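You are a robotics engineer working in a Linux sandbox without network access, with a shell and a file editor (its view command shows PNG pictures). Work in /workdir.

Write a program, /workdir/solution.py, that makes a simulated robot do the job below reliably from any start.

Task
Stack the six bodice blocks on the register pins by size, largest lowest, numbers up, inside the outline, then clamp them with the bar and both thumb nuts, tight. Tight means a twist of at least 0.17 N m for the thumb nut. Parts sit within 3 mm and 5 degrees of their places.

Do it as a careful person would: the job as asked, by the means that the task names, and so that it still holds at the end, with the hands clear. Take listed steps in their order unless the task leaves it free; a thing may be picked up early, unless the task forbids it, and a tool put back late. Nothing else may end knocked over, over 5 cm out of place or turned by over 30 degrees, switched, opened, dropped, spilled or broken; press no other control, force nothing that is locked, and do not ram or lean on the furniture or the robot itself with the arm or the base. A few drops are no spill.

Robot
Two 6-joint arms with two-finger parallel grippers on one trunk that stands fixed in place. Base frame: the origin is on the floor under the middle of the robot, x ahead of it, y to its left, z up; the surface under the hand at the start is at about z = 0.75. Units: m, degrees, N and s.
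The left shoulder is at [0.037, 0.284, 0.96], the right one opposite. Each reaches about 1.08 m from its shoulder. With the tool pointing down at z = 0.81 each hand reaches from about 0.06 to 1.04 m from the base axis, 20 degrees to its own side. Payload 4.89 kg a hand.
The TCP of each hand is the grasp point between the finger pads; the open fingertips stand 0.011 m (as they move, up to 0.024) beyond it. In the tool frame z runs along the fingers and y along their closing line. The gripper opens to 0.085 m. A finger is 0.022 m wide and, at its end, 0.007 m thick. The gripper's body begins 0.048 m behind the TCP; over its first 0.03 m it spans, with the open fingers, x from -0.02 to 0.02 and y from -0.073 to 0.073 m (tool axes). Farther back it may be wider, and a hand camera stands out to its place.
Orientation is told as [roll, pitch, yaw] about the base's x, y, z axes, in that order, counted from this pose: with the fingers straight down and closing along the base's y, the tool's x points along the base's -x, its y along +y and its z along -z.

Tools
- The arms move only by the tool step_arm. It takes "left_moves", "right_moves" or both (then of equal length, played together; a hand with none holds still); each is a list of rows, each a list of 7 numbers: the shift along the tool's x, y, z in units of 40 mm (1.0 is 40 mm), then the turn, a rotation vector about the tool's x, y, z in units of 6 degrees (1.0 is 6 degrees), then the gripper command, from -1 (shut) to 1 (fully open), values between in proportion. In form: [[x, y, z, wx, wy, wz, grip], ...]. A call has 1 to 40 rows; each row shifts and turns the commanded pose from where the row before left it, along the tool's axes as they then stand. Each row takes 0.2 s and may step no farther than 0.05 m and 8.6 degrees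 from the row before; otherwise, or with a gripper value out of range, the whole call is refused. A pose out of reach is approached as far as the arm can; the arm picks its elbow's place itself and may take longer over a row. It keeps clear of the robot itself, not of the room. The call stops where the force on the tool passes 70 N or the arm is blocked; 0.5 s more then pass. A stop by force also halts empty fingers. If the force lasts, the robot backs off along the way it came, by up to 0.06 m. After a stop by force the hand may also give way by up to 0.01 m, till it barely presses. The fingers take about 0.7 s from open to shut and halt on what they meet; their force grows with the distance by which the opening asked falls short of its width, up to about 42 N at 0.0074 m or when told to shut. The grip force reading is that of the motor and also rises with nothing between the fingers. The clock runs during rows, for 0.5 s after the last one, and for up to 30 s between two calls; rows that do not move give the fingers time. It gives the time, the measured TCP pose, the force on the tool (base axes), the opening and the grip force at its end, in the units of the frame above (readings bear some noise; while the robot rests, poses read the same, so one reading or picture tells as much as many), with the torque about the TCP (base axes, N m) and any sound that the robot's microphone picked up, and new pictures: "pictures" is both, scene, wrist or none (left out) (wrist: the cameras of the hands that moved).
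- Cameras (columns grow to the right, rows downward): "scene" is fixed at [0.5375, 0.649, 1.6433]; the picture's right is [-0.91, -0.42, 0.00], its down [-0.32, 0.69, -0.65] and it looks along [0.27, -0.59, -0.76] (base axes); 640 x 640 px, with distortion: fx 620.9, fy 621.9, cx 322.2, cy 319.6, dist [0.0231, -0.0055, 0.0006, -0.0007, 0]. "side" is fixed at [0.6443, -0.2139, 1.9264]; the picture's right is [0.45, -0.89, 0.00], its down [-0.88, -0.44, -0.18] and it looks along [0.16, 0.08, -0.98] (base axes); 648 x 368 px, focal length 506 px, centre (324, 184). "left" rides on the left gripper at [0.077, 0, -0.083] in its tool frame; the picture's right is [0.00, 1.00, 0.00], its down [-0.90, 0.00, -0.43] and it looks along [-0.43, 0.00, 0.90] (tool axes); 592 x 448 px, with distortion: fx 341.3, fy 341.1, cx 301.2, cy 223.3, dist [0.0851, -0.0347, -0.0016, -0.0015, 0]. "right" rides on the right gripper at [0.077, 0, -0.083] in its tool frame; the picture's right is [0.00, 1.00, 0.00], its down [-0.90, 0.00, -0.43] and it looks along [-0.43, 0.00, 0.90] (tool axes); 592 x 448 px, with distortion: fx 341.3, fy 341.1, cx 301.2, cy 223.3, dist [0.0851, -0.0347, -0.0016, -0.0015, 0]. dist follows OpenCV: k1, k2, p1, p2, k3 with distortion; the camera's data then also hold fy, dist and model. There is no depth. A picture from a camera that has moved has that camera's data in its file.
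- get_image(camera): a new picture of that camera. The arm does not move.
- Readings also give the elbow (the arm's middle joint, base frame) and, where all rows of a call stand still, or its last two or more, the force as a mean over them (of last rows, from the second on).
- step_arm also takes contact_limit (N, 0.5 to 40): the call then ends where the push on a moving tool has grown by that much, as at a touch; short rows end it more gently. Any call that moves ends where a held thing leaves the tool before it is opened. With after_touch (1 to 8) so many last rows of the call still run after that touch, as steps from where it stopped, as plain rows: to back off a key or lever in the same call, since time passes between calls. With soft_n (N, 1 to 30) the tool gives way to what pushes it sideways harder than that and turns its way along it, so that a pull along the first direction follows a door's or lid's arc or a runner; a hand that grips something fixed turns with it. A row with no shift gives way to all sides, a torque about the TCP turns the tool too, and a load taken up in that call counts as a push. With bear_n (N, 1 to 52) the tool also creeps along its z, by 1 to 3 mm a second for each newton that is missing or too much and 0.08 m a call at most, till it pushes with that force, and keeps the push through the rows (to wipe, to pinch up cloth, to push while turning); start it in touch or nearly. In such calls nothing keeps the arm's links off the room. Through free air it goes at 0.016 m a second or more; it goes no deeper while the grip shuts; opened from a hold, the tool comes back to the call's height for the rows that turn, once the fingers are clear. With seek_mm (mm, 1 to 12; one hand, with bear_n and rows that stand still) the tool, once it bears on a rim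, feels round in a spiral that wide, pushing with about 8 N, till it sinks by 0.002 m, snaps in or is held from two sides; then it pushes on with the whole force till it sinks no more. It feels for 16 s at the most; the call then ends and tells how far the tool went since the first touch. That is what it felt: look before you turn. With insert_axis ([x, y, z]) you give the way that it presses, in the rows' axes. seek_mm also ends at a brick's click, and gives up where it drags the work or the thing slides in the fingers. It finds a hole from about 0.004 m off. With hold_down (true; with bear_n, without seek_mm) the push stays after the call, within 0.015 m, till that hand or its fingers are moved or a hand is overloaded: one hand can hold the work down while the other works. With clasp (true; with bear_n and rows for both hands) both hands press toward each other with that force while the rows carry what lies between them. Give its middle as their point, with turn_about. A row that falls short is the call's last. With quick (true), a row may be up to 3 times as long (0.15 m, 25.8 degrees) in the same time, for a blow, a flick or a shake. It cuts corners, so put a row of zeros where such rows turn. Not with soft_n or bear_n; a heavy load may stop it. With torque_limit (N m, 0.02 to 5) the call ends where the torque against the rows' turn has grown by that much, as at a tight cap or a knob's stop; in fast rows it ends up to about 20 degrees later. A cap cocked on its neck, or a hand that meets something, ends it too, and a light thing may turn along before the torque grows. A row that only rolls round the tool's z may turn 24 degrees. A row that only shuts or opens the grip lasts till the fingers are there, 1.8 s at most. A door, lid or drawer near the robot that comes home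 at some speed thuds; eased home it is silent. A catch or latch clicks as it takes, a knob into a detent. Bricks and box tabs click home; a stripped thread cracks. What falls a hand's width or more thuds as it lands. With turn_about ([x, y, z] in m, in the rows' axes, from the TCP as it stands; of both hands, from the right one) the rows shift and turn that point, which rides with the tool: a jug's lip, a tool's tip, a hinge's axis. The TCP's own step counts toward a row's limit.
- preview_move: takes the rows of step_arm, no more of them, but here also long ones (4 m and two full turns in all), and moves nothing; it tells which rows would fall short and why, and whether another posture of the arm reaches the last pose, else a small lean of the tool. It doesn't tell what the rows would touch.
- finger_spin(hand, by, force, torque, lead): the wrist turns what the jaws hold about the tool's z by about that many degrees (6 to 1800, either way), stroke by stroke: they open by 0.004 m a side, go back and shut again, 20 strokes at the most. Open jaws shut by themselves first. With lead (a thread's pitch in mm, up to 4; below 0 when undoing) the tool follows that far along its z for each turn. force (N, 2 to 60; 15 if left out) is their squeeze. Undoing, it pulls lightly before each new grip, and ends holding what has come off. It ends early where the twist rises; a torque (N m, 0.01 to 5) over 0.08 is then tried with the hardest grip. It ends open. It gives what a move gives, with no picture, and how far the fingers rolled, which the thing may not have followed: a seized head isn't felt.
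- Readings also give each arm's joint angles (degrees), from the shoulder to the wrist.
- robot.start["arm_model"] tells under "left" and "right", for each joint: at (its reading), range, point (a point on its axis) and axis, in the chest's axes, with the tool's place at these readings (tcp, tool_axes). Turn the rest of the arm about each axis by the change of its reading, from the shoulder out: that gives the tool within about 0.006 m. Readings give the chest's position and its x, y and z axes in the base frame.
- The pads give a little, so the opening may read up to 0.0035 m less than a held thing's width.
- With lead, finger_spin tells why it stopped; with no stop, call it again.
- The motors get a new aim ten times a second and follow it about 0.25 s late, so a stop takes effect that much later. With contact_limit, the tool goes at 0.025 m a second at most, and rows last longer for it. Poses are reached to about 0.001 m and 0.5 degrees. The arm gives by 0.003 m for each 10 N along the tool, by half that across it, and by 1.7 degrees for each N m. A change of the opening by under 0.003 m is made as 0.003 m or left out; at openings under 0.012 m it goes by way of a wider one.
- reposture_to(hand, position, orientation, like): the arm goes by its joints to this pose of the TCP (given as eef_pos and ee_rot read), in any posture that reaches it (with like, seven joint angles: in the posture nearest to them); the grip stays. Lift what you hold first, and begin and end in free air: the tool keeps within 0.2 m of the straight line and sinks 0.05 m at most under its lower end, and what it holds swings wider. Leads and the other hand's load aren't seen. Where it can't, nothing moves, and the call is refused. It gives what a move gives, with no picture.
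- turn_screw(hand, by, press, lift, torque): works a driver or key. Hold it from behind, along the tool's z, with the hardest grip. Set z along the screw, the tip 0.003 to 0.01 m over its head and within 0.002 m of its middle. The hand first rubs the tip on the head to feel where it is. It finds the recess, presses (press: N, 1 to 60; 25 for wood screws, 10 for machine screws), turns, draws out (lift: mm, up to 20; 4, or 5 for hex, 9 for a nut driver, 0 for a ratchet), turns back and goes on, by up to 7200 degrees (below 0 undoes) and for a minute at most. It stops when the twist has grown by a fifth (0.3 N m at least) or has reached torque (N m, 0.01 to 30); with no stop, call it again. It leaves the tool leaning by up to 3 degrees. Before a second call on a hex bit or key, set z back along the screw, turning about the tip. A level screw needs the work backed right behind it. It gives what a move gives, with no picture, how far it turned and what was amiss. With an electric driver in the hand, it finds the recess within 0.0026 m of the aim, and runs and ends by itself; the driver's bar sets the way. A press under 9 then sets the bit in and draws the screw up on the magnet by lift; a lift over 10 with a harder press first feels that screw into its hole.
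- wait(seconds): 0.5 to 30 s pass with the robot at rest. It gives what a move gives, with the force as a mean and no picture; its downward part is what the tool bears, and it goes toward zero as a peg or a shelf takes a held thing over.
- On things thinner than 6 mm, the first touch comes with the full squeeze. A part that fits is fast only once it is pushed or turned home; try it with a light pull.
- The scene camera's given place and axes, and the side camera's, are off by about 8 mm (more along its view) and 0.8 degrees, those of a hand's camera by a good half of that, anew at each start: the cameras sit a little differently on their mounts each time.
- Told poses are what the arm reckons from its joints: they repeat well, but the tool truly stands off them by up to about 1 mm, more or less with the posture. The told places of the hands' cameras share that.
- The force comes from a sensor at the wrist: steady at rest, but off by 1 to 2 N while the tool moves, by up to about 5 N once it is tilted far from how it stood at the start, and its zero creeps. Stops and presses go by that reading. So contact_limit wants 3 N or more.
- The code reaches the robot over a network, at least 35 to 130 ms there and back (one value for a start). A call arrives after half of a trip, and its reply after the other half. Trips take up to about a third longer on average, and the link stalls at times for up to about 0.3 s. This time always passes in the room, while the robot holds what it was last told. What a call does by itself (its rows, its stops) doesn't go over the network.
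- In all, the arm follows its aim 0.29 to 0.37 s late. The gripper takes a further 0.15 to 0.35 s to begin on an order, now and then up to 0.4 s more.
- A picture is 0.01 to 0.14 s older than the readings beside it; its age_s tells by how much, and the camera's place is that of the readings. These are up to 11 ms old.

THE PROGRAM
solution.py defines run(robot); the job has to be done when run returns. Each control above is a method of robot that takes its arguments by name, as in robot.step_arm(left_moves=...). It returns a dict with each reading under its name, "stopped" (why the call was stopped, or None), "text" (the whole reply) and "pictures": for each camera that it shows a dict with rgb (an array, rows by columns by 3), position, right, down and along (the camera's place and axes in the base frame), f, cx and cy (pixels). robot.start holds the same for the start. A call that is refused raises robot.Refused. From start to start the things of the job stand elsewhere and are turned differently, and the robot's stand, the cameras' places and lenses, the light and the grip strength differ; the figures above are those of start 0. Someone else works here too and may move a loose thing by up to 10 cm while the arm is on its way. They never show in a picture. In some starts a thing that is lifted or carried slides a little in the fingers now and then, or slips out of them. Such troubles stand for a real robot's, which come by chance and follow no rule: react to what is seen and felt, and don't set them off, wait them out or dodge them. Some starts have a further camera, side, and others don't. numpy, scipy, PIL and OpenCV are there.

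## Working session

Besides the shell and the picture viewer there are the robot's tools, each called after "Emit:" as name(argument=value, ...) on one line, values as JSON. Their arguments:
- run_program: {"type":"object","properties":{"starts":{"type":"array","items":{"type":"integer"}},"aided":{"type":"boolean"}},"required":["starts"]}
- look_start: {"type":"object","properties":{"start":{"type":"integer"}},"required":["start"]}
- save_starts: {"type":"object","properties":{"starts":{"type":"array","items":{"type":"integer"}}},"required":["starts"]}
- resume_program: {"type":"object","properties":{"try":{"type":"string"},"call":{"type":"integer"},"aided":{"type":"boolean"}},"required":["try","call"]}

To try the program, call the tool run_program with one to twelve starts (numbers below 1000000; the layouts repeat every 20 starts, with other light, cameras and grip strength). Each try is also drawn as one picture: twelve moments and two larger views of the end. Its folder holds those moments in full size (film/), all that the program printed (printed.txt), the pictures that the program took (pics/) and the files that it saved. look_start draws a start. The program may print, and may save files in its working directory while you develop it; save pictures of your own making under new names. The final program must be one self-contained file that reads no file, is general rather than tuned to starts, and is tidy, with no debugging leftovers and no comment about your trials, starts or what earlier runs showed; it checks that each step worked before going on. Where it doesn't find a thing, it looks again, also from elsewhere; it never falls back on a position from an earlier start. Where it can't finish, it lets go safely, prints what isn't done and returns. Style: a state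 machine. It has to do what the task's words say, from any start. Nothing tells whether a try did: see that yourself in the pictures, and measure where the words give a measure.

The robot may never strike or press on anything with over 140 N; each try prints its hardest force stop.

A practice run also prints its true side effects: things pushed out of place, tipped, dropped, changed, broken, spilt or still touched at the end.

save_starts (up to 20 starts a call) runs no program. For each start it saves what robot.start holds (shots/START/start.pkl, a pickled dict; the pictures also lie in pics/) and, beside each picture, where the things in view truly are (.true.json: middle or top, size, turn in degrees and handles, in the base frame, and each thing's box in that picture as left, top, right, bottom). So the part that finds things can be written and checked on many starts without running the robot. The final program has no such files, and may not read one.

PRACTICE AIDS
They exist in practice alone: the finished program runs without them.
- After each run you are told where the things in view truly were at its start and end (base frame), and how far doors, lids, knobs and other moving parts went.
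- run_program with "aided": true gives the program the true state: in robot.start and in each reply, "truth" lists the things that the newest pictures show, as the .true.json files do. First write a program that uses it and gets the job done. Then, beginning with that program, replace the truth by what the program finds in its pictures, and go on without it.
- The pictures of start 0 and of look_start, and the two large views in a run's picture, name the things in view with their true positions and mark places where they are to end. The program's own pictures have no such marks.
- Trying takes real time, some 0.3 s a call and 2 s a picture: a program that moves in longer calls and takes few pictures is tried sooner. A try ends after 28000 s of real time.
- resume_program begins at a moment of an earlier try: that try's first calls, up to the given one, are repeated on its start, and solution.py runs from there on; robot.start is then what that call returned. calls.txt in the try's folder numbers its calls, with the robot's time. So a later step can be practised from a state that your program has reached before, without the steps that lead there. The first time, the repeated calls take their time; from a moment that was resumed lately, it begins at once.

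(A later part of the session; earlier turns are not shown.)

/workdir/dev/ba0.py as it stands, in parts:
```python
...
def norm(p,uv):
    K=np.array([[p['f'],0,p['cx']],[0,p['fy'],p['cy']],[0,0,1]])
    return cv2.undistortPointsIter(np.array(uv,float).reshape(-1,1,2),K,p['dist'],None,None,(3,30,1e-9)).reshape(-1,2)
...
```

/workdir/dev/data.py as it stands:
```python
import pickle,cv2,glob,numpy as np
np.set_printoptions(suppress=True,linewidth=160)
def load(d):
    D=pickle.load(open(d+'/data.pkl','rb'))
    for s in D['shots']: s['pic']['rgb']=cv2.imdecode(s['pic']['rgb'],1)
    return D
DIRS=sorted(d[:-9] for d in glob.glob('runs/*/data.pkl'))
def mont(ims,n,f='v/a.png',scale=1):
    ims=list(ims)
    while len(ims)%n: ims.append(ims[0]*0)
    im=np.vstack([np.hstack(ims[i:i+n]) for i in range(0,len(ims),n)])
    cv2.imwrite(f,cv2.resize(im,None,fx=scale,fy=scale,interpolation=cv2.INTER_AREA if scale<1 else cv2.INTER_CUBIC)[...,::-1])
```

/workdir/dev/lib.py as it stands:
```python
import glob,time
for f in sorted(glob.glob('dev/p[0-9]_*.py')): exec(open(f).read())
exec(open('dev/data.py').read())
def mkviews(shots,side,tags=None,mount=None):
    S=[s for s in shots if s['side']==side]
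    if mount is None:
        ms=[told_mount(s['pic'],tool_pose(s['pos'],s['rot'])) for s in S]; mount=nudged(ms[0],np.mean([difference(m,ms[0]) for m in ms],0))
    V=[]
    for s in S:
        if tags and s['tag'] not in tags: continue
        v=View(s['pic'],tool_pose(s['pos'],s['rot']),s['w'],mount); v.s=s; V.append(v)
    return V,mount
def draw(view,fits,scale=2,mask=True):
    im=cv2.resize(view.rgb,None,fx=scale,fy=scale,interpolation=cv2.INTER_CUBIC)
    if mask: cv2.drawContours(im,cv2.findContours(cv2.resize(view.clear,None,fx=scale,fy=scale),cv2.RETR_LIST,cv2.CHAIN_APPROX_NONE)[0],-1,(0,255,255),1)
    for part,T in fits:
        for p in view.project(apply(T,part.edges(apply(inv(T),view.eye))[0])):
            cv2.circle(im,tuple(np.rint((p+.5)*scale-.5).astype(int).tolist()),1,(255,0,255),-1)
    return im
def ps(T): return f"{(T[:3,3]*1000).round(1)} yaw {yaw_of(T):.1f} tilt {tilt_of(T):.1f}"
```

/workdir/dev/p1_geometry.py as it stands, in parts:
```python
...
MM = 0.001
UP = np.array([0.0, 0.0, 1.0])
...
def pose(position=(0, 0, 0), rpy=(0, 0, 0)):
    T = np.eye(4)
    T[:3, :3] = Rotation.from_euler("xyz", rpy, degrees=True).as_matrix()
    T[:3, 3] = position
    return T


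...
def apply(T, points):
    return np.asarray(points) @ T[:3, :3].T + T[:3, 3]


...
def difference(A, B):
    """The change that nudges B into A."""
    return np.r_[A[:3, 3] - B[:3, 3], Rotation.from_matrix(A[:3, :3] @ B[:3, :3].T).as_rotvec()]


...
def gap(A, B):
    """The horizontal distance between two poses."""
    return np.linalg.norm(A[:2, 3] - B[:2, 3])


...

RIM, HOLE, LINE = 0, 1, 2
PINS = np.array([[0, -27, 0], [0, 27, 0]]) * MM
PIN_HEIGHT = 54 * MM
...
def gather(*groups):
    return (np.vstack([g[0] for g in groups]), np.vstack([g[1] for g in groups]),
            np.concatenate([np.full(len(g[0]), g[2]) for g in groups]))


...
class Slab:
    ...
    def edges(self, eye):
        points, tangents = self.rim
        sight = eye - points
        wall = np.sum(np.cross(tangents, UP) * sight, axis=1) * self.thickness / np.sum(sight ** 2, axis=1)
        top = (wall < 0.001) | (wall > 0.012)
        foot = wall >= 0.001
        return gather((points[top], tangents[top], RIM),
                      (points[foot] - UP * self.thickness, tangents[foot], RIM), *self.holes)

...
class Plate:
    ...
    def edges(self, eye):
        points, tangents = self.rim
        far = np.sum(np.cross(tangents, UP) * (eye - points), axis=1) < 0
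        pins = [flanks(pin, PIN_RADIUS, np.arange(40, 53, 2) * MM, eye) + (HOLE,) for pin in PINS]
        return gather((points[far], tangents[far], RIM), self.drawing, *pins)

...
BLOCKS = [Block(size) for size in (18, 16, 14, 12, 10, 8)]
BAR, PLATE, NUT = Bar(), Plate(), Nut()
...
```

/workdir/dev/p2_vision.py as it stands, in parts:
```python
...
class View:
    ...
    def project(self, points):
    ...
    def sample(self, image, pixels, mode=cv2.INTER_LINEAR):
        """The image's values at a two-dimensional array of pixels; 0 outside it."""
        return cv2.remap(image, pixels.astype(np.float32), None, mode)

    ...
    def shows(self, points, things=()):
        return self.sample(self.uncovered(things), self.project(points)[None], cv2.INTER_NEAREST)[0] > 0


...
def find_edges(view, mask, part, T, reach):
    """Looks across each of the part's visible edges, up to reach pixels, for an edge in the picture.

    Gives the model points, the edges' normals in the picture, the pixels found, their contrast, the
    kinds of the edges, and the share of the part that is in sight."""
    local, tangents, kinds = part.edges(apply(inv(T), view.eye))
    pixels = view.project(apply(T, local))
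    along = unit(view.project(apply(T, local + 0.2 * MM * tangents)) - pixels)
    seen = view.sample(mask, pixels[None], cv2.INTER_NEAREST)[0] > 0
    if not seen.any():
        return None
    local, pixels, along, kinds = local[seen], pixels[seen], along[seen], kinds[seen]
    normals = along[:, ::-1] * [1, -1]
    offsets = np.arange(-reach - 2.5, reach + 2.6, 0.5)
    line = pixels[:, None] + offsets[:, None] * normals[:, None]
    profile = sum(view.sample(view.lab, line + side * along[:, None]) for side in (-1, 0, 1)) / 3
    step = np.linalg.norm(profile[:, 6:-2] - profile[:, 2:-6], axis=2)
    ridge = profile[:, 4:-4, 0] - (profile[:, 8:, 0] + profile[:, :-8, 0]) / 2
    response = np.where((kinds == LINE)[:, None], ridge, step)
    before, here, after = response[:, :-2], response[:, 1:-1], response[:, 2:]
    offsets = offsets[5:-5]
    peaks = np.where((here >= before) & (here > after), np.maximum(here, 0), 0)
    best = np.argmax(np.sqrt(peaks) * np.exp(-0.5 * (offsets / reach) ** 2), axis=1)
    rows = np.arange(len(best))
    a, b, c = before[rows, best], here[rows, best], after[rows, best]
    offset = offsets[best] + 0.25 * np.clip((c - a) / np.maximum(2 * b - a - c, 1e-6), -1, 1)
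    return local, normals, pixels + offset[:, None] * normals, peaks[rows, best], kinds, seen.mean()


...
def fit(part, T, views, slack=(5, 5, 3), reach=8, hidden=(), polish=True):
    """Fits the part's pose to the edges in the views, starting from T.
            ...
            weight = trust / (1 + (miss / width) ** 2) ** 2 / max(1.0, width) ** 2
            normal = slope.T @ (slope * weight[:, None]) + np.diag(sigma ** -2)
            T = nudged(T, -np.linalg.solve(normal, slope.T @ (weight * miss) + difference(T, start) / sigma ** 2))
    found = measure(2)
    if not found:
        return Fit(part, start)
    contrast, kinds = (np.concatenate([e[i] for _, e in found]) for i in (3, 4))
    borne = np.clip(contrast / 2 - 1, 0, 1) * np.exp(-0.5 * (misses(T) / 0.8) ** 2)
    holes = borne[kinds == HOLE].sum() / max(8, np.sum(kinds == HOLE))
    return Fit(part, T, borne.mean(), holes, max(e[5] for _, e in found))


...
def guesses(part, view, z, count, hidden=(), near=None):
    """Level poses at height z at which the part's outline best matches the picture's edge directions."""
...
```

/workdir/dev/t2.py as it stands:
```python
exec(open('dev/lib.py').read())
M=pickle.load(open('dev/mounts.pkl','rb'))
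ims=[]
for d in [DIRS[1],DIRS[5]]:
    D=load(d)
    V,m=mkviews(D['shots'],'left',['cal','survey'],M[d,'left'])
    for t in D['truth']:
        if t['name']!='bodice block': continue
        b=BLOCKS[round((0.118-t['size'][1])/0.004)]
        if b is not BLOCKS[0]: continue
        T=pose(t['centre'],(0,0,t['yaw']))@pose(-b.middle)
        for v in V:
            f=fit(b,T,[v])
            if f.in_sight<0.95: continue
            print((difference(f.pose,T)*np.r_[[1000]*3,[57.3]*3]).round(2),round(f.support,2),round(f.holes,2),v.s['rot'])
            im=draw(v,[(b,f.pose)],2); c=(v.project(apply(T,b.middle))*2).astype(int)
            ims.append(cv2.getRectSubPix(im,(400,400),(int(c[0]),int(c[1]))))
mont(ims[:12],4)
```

View /workdir/v/a.png

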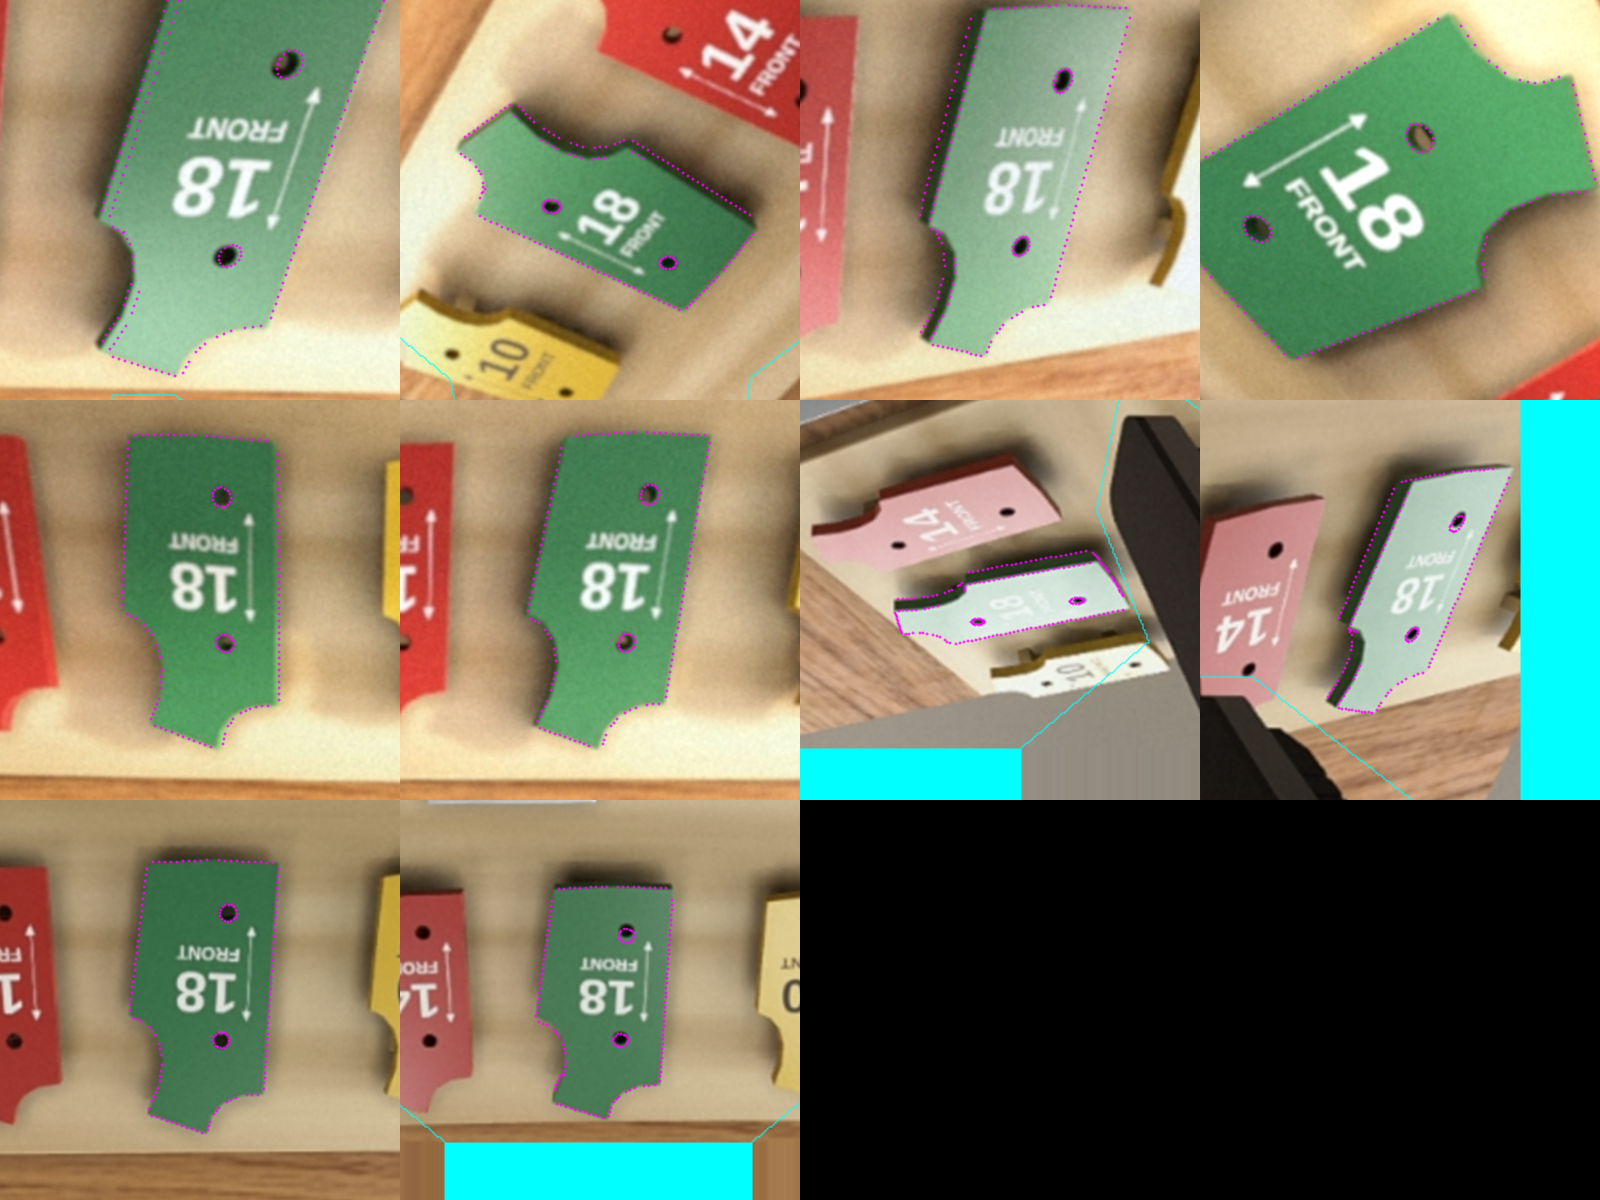

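```bash
cd /workdir; python3 - <<'E'
s=open('dev/p1_geometry.py').read()
s=s.replace("""RIM, HOLE, LINE = 0, 1, 2
""","""RIM, CREASE, FOOT, LINE, HOLE, PIN = range(6)
BRIGHTER_INSIDE = np.array([0, 1, -1, 0, -1, 0])
""")
s=s.replace("""        top = (wall < 0.001) | (wall > 0.012)
        foot = wall >= 0.001
        return gather((points[top], tangents[top], RIM),
                      (points[foot] - UP * self.thickness, tangents[foot], RIM), *self.holes)""","""        rim, crease, foot = wall < 0.001, wall > 0.008, wall >= 0.001
        return gather((points[rim], tangents[rim], RIM), (points[crease], tangents[crease], CREASE),
                      (points[foot] - UP * self.thickness, tangents[foot], FOOT), *self.holes)""")
s=s.replace("np.arange(40, 53, 2) * MM, eye) + (HOLE,)","np.arange(40, 53, 2) * MM, eye) + (PIN,)")
open('dev/p1_geometry.py','w').write(s)
s=open('dev/p2_vision.py').read()
s=s.replace("""    step = np.linalg.norm(profile[:, 6:-2] - profile[:, 2:-6], axis=2)
""","""    step = profile[:, 6:-2] - profile[:, 2:-6]
    step = np.linalg.norm(step, axis=2) * np.where(step[..., 0] * BRIGHTER_INSIDE[kinds, None] < -2, 0.1, 1)
""")
s=s.replace("holes = borne[kinds == HOLE].sum() / max(8, np.sum(kinds == HOLE))","holes = borne[kinds >= HOLE].sum() / max(8, np.sum(kinds >= HOLE))")
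open('dev/p2_vision.py','w').write(s)
E
python3 dev/t2.py
cat > dev/t3.py <<'E'
exec(open('dev/lib.py').read())
M=pickle.load(open('dev/mounts.pkl','rb'))
for d in DIRS:
    D=load(d); print(d)
    V,m=mkviews(D['shots'],'left',['survey'],M[d,'left'])
    for t in D['truth']:
        if t['name']=='bodice block': b=BLOCKS[round((0.118-t['size'][1])/0.004)]; z=0.773
        elif t['name']=='clamp bar': b=BAR; z=0.775
        elif t['name']=='register plate': b=PLATE; z=0.766
        else: continue
        T=pose(t['centre'],(0,0,t['yaw']))@pose(-b.middle); T[2,3]=z
        t0=time.time()
        F=[fit(b,G,[v],(5,1,0.5),5,polish=False) for v in V for G in guesses(b,v,z,3)]
        good=[f for f in F if gap(f.pose,T)<0.012]; bad=[f for f in F if gap(f.pose,T)>=0.012]
        good.sort(key=lambda f:-f.score*f.in_sight); bad.sort(key=lambda f:-f.score*f.in_sight)
        s=lambda f:f"{f.support:.2f}/{f.holes:.2f}/{f.in_sight:.2f}"
        print('  ',b.name,round(time.time()-t0,1),'s good',[s(f) for f in good[:3]],(difference(good[0].pose,T)*np.r_[[1000]*3,[57.3]*3]).round(1) if good else None,'bad',[s(f) for f in bad[:2]])
E
time python3 dev/t3.py
```

```text
[-0.5   0.15 -0.23 -0.79 -0.18  0.09] 0.87 0.79 [0.0, 0.0, 0.0]
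[-0.62  0.76 -1.2   0.03  0.16  0.26] 0.85 0.62 [-0.2, -0.2, 119.7]
[-0.38  0.02  0.05  0.01  0.58  0.36] 0.87 0.6 [19.9, 0.3, -0.1]
[-0.82  0.3  -1.07  0.07 -0.09  0.04] 0.91 0.84 [0.3, 0.3, -120.1]
[-0.27 -0.46 -0.83  0.61  0.31  0.  ] 0.93 0.78 [-0.1, 15.0, 0.1]
[-0.73  0.36 -0.73  0.52 -0.33 -0.05] 0.94 0.85 [0.0, 14.8, -0.3]
[-0.59 -2.42  1.12  0.11  0.1   0.6 ] 0.85 0.94 [0.0, -15.4, 60.0]
[-0.26 -0.58  0.59 -0.   -0.05  0.47] 0.86 0.84 [19.8, -0.2, 0.3]
[ 0.17 -0.6  -0.22  0.18 -0.2   0.32] 0.96 0.86 [0.0, 14.9, -0.1]
[ 0.05 -0.37  0.03  0.13 -0.16  0.3 ] 0.94 0.8 [0.1, 15.2, 0.0]
runs/007_start21
   register plate 1.0 s good ['0.93/0.87/0.97', '0.91/0.57/0.79', '0.86/0.92/0.65'] [-0.1  0.6 -0.1  0.1 -0.1  0. ] bad ['0.46/0.42/0.82', '0.41/0.20/0.98']
   block 18 0.8 s good ['0.89/0.86/1.00', '0.90/0.81/0.75', '0.85/0.76/0.56'] [-0.5  1.5 -0.1  0.1 -0.2  0.6] bad ['0.51/0.75/1.00', '0.70/0.12/1.00']
   block 16 0.8 s good ['0.92/0.78/1.00', '0.76/0.89/1.00', '0.86/0.78/0.85'] [ 0.5  1.   0.6 -0.1 -0.   0.1] bad ['0.47/0.52/1.00', '0.47/0.50/1.00']
   block 14 0.8 s good ['0.86/0.80/0.71', '0.86/0.78/0.62'] [-0.5  1.1  0.7  0.  -0.2  0.5] bad ['0.56/0.74/1.00', '0.55/0.66/0.93']
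   block 12 0.8 s good ['0.88/0.75/1.00', '0.84/0.74/1.00', '0.89/0.75/0.91'] [ 1.   0.9  0.3 -0.  -0.2  0.1] bad ['0.70/0.77/1.00', '0.46/0.56/1.00']
   block 10 0.8 s good ['0.73/0.81/1.00', '0.86/0.77/0.61'] [-0.4  1.4  0.7 -0.  -0.2  0.5] bad ['0.55/0.69/1.00', '0.42/0.69/1.00']
   block 8 0.8 s good ['0.68/0.80/1.00', '0.66/0.79/0.92', '0.64/0.81/0.92'] [ 1.7  1.7 -0.2 -0.   0.   0. ] bad ['0.59/0.71/1.00', '0.42/0.16/1.00']
   clamp bar 0.5 s good ['0.89/0.88/1.00', '0.77/0.69/1.00', '0.71/0.80/0.66'] [ 0.   1.8  0.1  0.  -0.   0.5] bad ['0.39/0.35/1.00', '0.36/0.31/1.00']
runs/007_start23
   register plate 1.0 s good ['0.90/0.81/1.00', '0.91/0.53/1.00', '0.96/0.85/0.59'] [-0.1 -0.5 -0.8 -0.1  0.1  0.3] bad ['0.41/0.27/0.86', '0.32/0.32/0.97']
   block 18 0.8 s good ['0.94/0.85/1.00', '0.93/0.78/1.00', '0.83/0.70/0.75'] [-0.6  0.3 -0.5  0.1 -0.1  0. ] bad ['0.47/0.56/1.00', '0.48/0.54/1.00']
   block 16 0.8 s good ['0.86/0.68/1.00', '0.87/0.61/1.00', '0.85/0.40/1.00'] [ 0.3 -0.1 -0.1 -0.4 -0.2 -0.1] bad ['0.51/0.55/1.00', '0.52/0.51/1.00']
   block 14 0.8 s good ['0.89/0.71/1.00', '0.75/0.87/0.98', '0.82/0.57/1.00'] [-0.7 -0.1 -0.4  0.  -0.1 -0. ] bad ['0.58/0.51/1.00', '0.57/0.38/1.00']
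   block 12 0.7 s good ['0.77/0.61/1.00', '0.74/0.54/1.00', '0.56/0.49/0.63'] [-0.5  0.2 -0.3  0.  -0.3  0.1] bad ['0.51/0.68/1.00', '0.52/0.57/1.00']
   block 10 0.7 s good ['0.92/0.80/1.00', '0.82/0.59/1.00', '0.73/0.60/0.80'] [ 0.4 -0.5  0.3 -0.   0.   0. ] bad ['0.53/0.60/1.00', '0.57/0.44/1.00']
   block 8 0.7 s good ['0.84/0.62/1.00', '0.73/0.63/1.00', '0.62/0.83/1.00'] [-0.1  0.3  1.2  0.1 -0.1 -0. ] bad ['0.45/0.45/1.00', '0.38/0.55/1.00']
   clamp bar 0.5 s good ['0.85/0.73/1.00', '0.75/0.61/1.00'] [-0.3  0.3  0.3 -0.  -0.  -0.1] bad ['0.37/0.21/1.00', '0.45/0.02/1.00']
runs/007_start26
   register plate 1.0 s good ['0.93/0.88/1.00', '0.94/0.85/0.83', '0.90/0.58/0.59'] [ 0.2 -0.5 -0.6  0.1 -0.2 -0.4] bad ['0.45/0.17/0.90', '0.31/0.25/0.97']
   block 18 0.8 s good ['0.91/0.91/0.76'] [-0.  -0.1  0.4  0.1 -0.2  0. ] bad ['0.78/0.48/1.00', '0.52/0.86/1.00']
   block 16 0.8 s good ['0.95/0.90/1.00', '0.93/0.90/0.83', '0.92/0.88/0.72'] [ 0.6 -0.4 -0.4 -0.1 -0.  -0. ] bad ['0.54/0.85/1.00', '0.66/0.44/0.77']
   block 14 0.8 s good ['0.94/0.89/1.00', '0.49/0.23/1.00'] [-0.  -0.2  0.1  0.   0.   0. ] bad ['0.46/0.71/1.00', '0.65/0.72/0.78']
   block 12 0.8 s good ['0.72/0.76/0.79', '0.67/0.71/0.67'] [-0.3  1.2  0.6 -0.1 -0.1 -0. ] bad ['0.60/0.62/1.00', '0.48/0.82/1.00']
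   block 10 0.8 s good ['0.72/0.89/1.00', '0.33/0.13/1.00'] [-0.7  0.1  0.5 -0.  -0.1 -0.1] bad ['0.56/0.90/1.00', '0.59/0.75/0.99']
   block 8 0.8 s good ['0.86/0.92/1.00', '0.85/0.95/1.00', '0.79/0.94/1.00'] [ 0.3 -0.1  0.3 -0.  -0.2  0. ] bad ['0.69/0.41/1.00', '0.44/0.17/1.00']
   clamp bar 0.5 s good ['0.84/0.96/1.00', '0.77/0.78/1.00', '0.60/0.72/1.00'] [ 0.1 -0.2 -0.4 -0.  -0.   0. ] bad ['0.48/0.15/1.00', '0.43/0.34/0.94']
runs/007_start34
   register plate 1.0 s good ['0.92/0.75/0.88', '0.91/0.51/0.59'] [ 0.2 -0.9 -0.5 -0.2  0.2 -0.2] bad ['0.37/0.27/1.00', '0.28/0.39/0.89']
   block 18 0.8 s good ['0.98/0.94/1.00', '0.97/0.93/1.00', '0.95/0.90/1.00'] [ 0.5 -0.8  0.1  0.   0.1 -0.3] bad ['0.48/0.88/1.00', '0.47/0.85/1.00']
   block 16 0.8 s good ['0.97/0.91/1.00', '0.96/0.92/1.00', '0.96/0.92/0.94'] [-0.3 -0.8  0.1 -0.   0.1 -0.1] bad ['0.51/0.84/1.00', '0.52/0.76/1.00']
   block 14 0.8 s good ['0.96/0.88/1.00', '0.91/0.89/1.00', '0.91/0.89/0.50'] [ 0.4 -0.5 -0.5  0.3  0.  -0.2] bad ['0.60/0.86/1.00', '0.58/0.81/1.00']
   block 12 0.8 s good ['0.93/0.90/1.00', '0.90/0.88/1.00', '0.63/0.94/1.00'] [ 0.1  0.1 -0.4  0.   0.  -0.2] bad ['0.63/0.78/1.00', '0.59/0.82/1.00']
   block 10 0.8 s good ['0.83/0.91/1.00', '0.81/0.95/1.00'] [-0.1 -0.5  0.1  0.1  0.1 -0.2] bad ['0.58/0.73/1.00', '0.46/0.90/1.00']
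   block 8 0.8 s good ['0.86/0.92/1.00', '0.71/0.94/1.00', '0.70/0.91/0.87'] [-0.4 -0.3 -0.   0.1 -0.  -0. ] bad ['0.61/0.75/1.00', '0.53/0.75/1.00']
   clamp bar 0.5 s good ['0.84/0.91/1.00', '0.66/0.92/0.91', '0.63/0.91/0.94'] [ 0.5  0.4 -0.1 -0.  -0.  -0.6] bad ['0.40/0.38/0.91', '0.46/0.06/1.00']
runs/007_start35
   register plate 1.0 s good ['0.90/0.72/1.00', '0.86/0.63/1.00', '0.89/0.66/0.93'] [ 0.2  0.1  0.2 -0.5  0.5 -0.4] bad ['0.43/0.03/1.00', '0.35/0.19/1.00']
   block 18 0.8 s good ['0.94/0.76/1.00', '0.86/0.66/0.84', '0.42/0.07/0.90'] [-0.3 -0.5 -0.1  0.  -0.1  0.4] bad ['0.71/0.38/1.00', '0.68/0.24/1.00']
   block 16 0.8 s good ['0.92/0.72/1.00', '0.90/0.69/0.79', '0.85/0.67/0.82'] [ 0.2 -0.3  0.3  0.  -0.   0.1] bad ['0.48/0.53/1.00', '0.62/0.63/0.77']
   block 14 0.8 s good ['0.89/0.65/0.91', '0.79/0.73/0.77', '0.87/0.68/0.73'] [-0.3 -0.3 -0.8  0.4 -0.1  0.5] bad ['0.58/0.62/1.00', '0.61/0.54/0.83']
   block 12 0.8 s good ['0.77/0.59/1.00', '0.78/0.57/0.86', '0.80/0.51/0.83'] [ 0.1  0.3  0.8  0.  -0.2 -0. ] bad ['0.58/0.75/0.95', '0.44/0.61/0.93']
   block 10 0.8 s good ['0.75/0.72/0.96', '0.75/0.61/0.65'] [ 0.2 -0.4  0.7  0.1 -0.   0.4] bad ['0.61/0.56/1.00', '0.58/0.42/0.90']
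   block 8 0.8 s good ['0.71/0.69/1.00', '0.77/0.68/0.93'] [ 0.   0.3  0.4  0.  -0.1  0.1] bad ['0.46/0.57/0.97', '0.45/0.18/0.96']
   clamp bar 0.5 s good ['0.73/0.86/1.00', '0.69/0.71/1.00', '0.57/0.56/1.00'] [ 0.   0.   0.1  0.  -0.1  0.5] bad ['0.49/0.01/0.94', '0.41/0.10/1.00']
runs/007_start36
   register plate 1.0 s good ['0.92/0.85/1.00', '0.81/0.62/0.81', '0.84/0.69/0.68'] [-0.7  0.1 -0.2  0.2 -0.2  0.4] bad ['0.46/0.53/0.85', '0.39/0.14/1.00']
   block 18 0.9 s good ['0.96/0.86/1.00', '0.94/0.80/1.00', '0.50/0.14/1.00'] [ 0.2 -0.6 -0.2  0.  -0.   0.3] bad ['0.72/0.25/1.00', '0.48/0.77/1.00']
   block 16 0.8 s good ['0.93/0.78/1.00', '0.92/0.82/0.86', '0.93/0.81/0.82'] [-0.1 -0.7  0.5 -0.  -0.1  0. ] bad ['0.53/0.64/1.00', '0.45/0.66/1.00']
   block 14 0.8 s good ['0.89/0.83/1.00', '0.89/0.68/1.00', '0.90/0.78/0.83'] [-0.2  0.6 -0.1 -0.5 -0.1  0.2] bad ['0.61/0.77/1.00', '0.58/0.66/0.88']
   block 12 0.8 s good ['0.81/0.77/1.00', '0.86/0.75/0.94', '0.82/0.68/0.99'] [-0.5 -0.1  0.6  0.  -0.2 -0.1] bad ['0.59/0.65/1.00', '0.48/0.76/1.00']
   block 10 0.8 s good ['0.81/0.83/1.00', '0.76/0.66/0.70'] [-0.3 -0.4  0.4  0.1 -0.   0.4] bad ['0.62/0.63/1.00', '0.53/0.73/0.95']
   block 8 0.7 s good ['0.81/0.81/0.99', '0.77/0.81/1.00'] [-0.4  0.3  0.7 -0.1 -0.1 -0.1] bad ['0.50/0.75/1.00', '0.38/0.18/1.00']
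   clamp bar 0.5 s good ['0.68/0.91/1.00', '0.68/0.88/1.00', '0.76/0.86/0.83'] [ 0.6  0.5 -0.1  0.   0.   0.4] bad ['0.57/0.11/1.00', '0.54/0.21/0.94']
real	0m38.499s
user	0m38.572s
sys	0m0.690s
```

```bash
cd /workdir; cat > dev/t4.py <<'E'
exec(open('dev/lib.py').read())
M=pickle.load(open('dev/mounts.pkl','rb'))
C={b.name:[] for b in BLOCKS}; ims=[]
for d in DIRS:
    D=load(d)
    V,m=mkviews(D['shots'],'left',None,M[d,'left'])
    for t in D['truth']:
        if t['name']=='bodice block':
            b=BLOCKS[round((0.118-t['size'][1])/0.004)]
            T=pose(t['centre'],(0,0,t['yaw']))@pose(-b.middle)
            P=apply(T,b.rim[0]*0.85)
            for v in V:
                s=v.shows(P)
                if s.mean()>0.6: C[b.name].append(np.median(v.sample(v.lab,v.project(P[s])[None])[0],0))
        if t['name']=='thumb nut':
            print(d,t['centre'],t['size'],t['yaw'],t['tilt'])
            c=np.array(t['centre']); row=[]
            for v in sorted([v for v in V if v.s['tag']=='survey' and v.shows(c[None])[0]],key=lambda v:np.linalg.norm(v.eye-c))[:3]:
                row.append(cv2.resize(cv2.getRectSubPix(v.rgb,(60,60),tuple(map(float,v.project(c)))),(130,130),interpolation=cv2.INTER_CUBIC))
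            while len(row)<3: row.append(row[0]*0)
            for v in V:
                if v.s.get('nut',{}).get('centre')==t['centre']: row.append(cv2.resize(cv2.getRectSubPix(v.rgb,(90,90),tuple(map(float,v.project(c)))),(130,130),interpolation=cv2.INTER_CUBIC))
            ims+=row
mont(ims,12)
for k,c in C.items():
    c=np.array(c); h=np.degrees(np.arctan2(c[:,2],c[:,1])); ch=np.hypot(c[:,1],c[:,2])
    print(k,len(c),'hue',np.percentile(h%360,[0,10,50,90,100]).round(),'chroma',np.percentile(ch,[0,10,50,90,100]).round(),'L',np.percentile(c[:,0],[0,50,100]).round())
E
time python3 dev/t4.py
```

```text
runs/007_start21 [0.707, 0.095, 0.766] [0.024, 0.024, 0.014] 170.0 0
runs/007_start21 [0.678, -0.025, 0.762] [0.024, 0.024, 0.014] -92.0 90
runs/007_start23 [0.618, 0.018, 0.766] [0.024, 0.024, 0.014] 165.0 0
runs/007_start23 [0.584, -0.06, 0.76] [0.024, 0.024, 0.014] -51.0 44
runs/007_start26 [0.702, 0.006, 0.761] [0.024, 0.024, 0.014] -158.0 52
runs/007_start26 [0.723, -0.188, 0.766] [0.024, 0.024, 0.014] 124.0 0
runs/007_start34 [0.672, 0.043, 0.766] [0.024, 0.024, 0.014] -90.0 0
runs/007_start34 [0.62, 0.041, 0.757] [0.024, 0.024, 0.014] -86.0 0
runs/007_start35 [0.685, 0.033, 0.761] [0.024, 0.024, 0.014] -69.0 49
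runs/007_start35 [0.741, -0.057, 0.766] [0.024, 0.024, 0.014] -94.0 0
runs/007_start36 [0.707, 0.156, 0.761] [0.024, 0.024, 0.014] 160.0 47
runs/007_start36 [0.679, -0.028, 0.757] [0.024, 0.024, 0.014] -99.0 0
block 18 35 hue [123. 143. 147. 154. 174.] chroma [ 6. 12. 29. 38. 42.] L [43. 60. 96.]
block 16 35 hue [273. 275. 281. 282. 282.] chroma [16. 19. 33. 37. 40.] L [30. 40. 66.]
block 14 56 hue [22. 28. 32. 35. 36.] chroma [17. 29. 47. 63. 69.] L [36. 48. 79.]
block 12 23 hue [55. 57. 58. 60. 69.] chroma [31. 43. 57. 64. 66.] L [51. 56. 86.]
block 10 19 hue [ 88.  89.  93. 106. 124.] chroma [ 2.  6. 42. 62. 66.] L [70. 86. 97.]
block 8 27 hue [ 80.  86.  96. 114. 119.] chroma [ 0.  5.  8. 11. 12.] L [ 67.  84. 100.]
real	0m2.418s
user	0m2.263s
sys	0m0.243s
```

View /workdir/v/a.png

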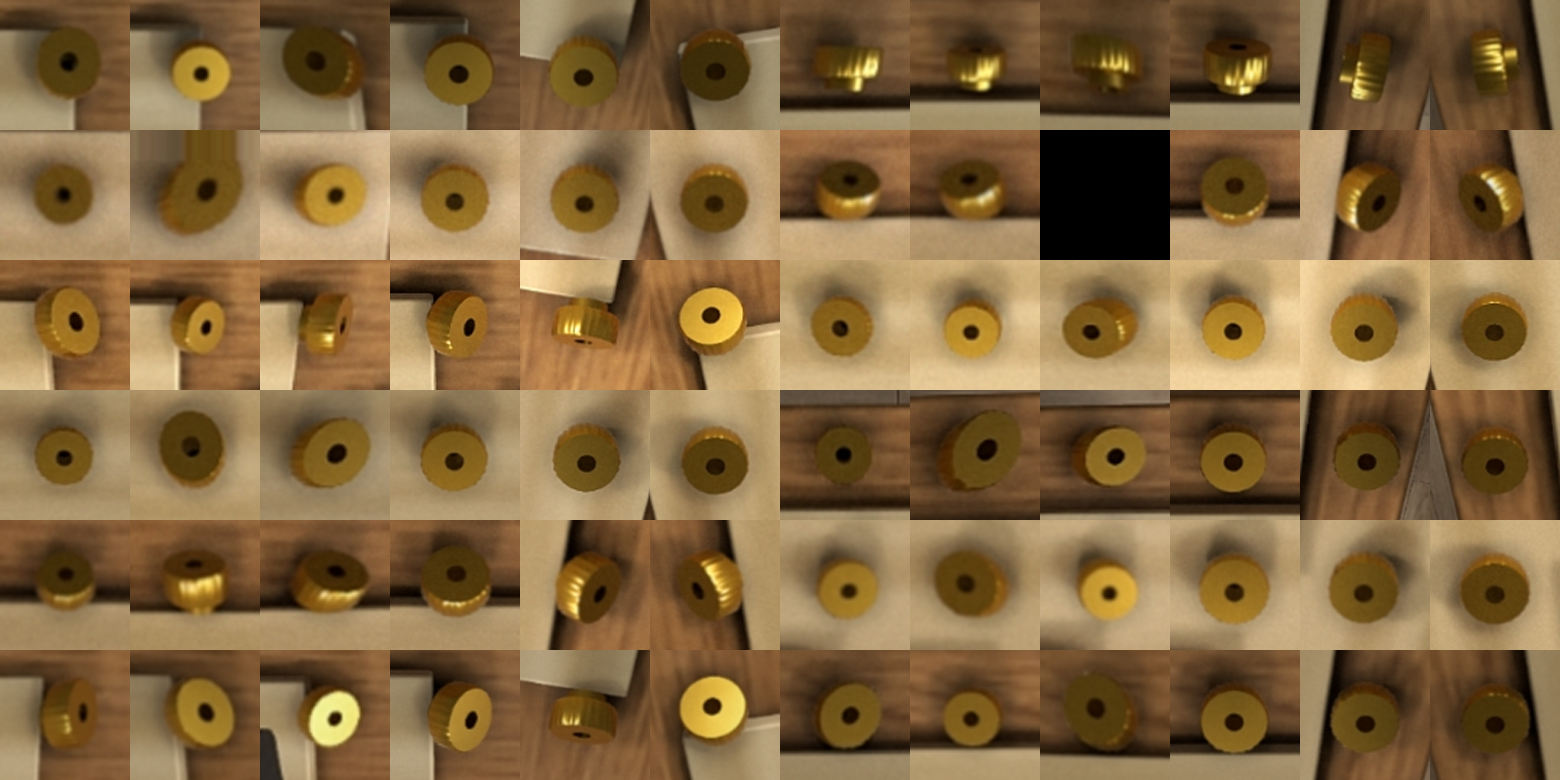

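```bash
cd /workdir; cat > dev/t5.py <<'E'
exec(open('dev/lib.py').read())
M=pickle.load(open('dev/mounts.pkl','rb'))
ims=[]
def brass(rgb):
    r,g,b=cv2.GaussianBlur(rgb.astype(np.float32),(0,0),0.8).transpose(2,0,1)
    return (g-b)/(r+15)
for d in DIRS:
    D=load(d)
    V,m=mkviews(D['shots'],'left',None,M[d,'left'])
    t=[t for t in D['truth'] if t['name']=='thumb nut']; t=max(t,key=lambda t:t['tilt']); c=np.array(t['centre'])
    v=min([v for v in V if v.s['tag']=='survey' and v.shows(c[None])[0]],key=lambda v:np.linalg.norm(v.eye-c))
    B=brass(v.rgb); print(d,np.percentile(B,[5,25,50,75,95]).round(2))
    ims+=[v.rgb,cv2.applyColorMap(np.clip(B/0.7*255,0,255).astype(np.uint8),cv2.COLORMAP_TURBO)[...,::-1]]
mont(ims,4,scale=0.66)
E
time python3 dev/t5.py
```

```text
runs/007_start21 [-0.01  0.13  0.2   0.23  0.27]
runs/007_start23 [0.01 0.16 0.19 0.24 0.27]
runs/007_start26 [0.01 0.12 0.23 0.27 0.29]
runs/007_start34 [0.04 0.16 0.18 0.24 0.27]
runs/007_start35 [0.04 0.17 0.19 0.21 0.26]
runs/007_start36 [-0.    0.09  0.21  0.25  0.27]
real	0m2.078s
user	0m2.198s
sys	0m0.180s
```

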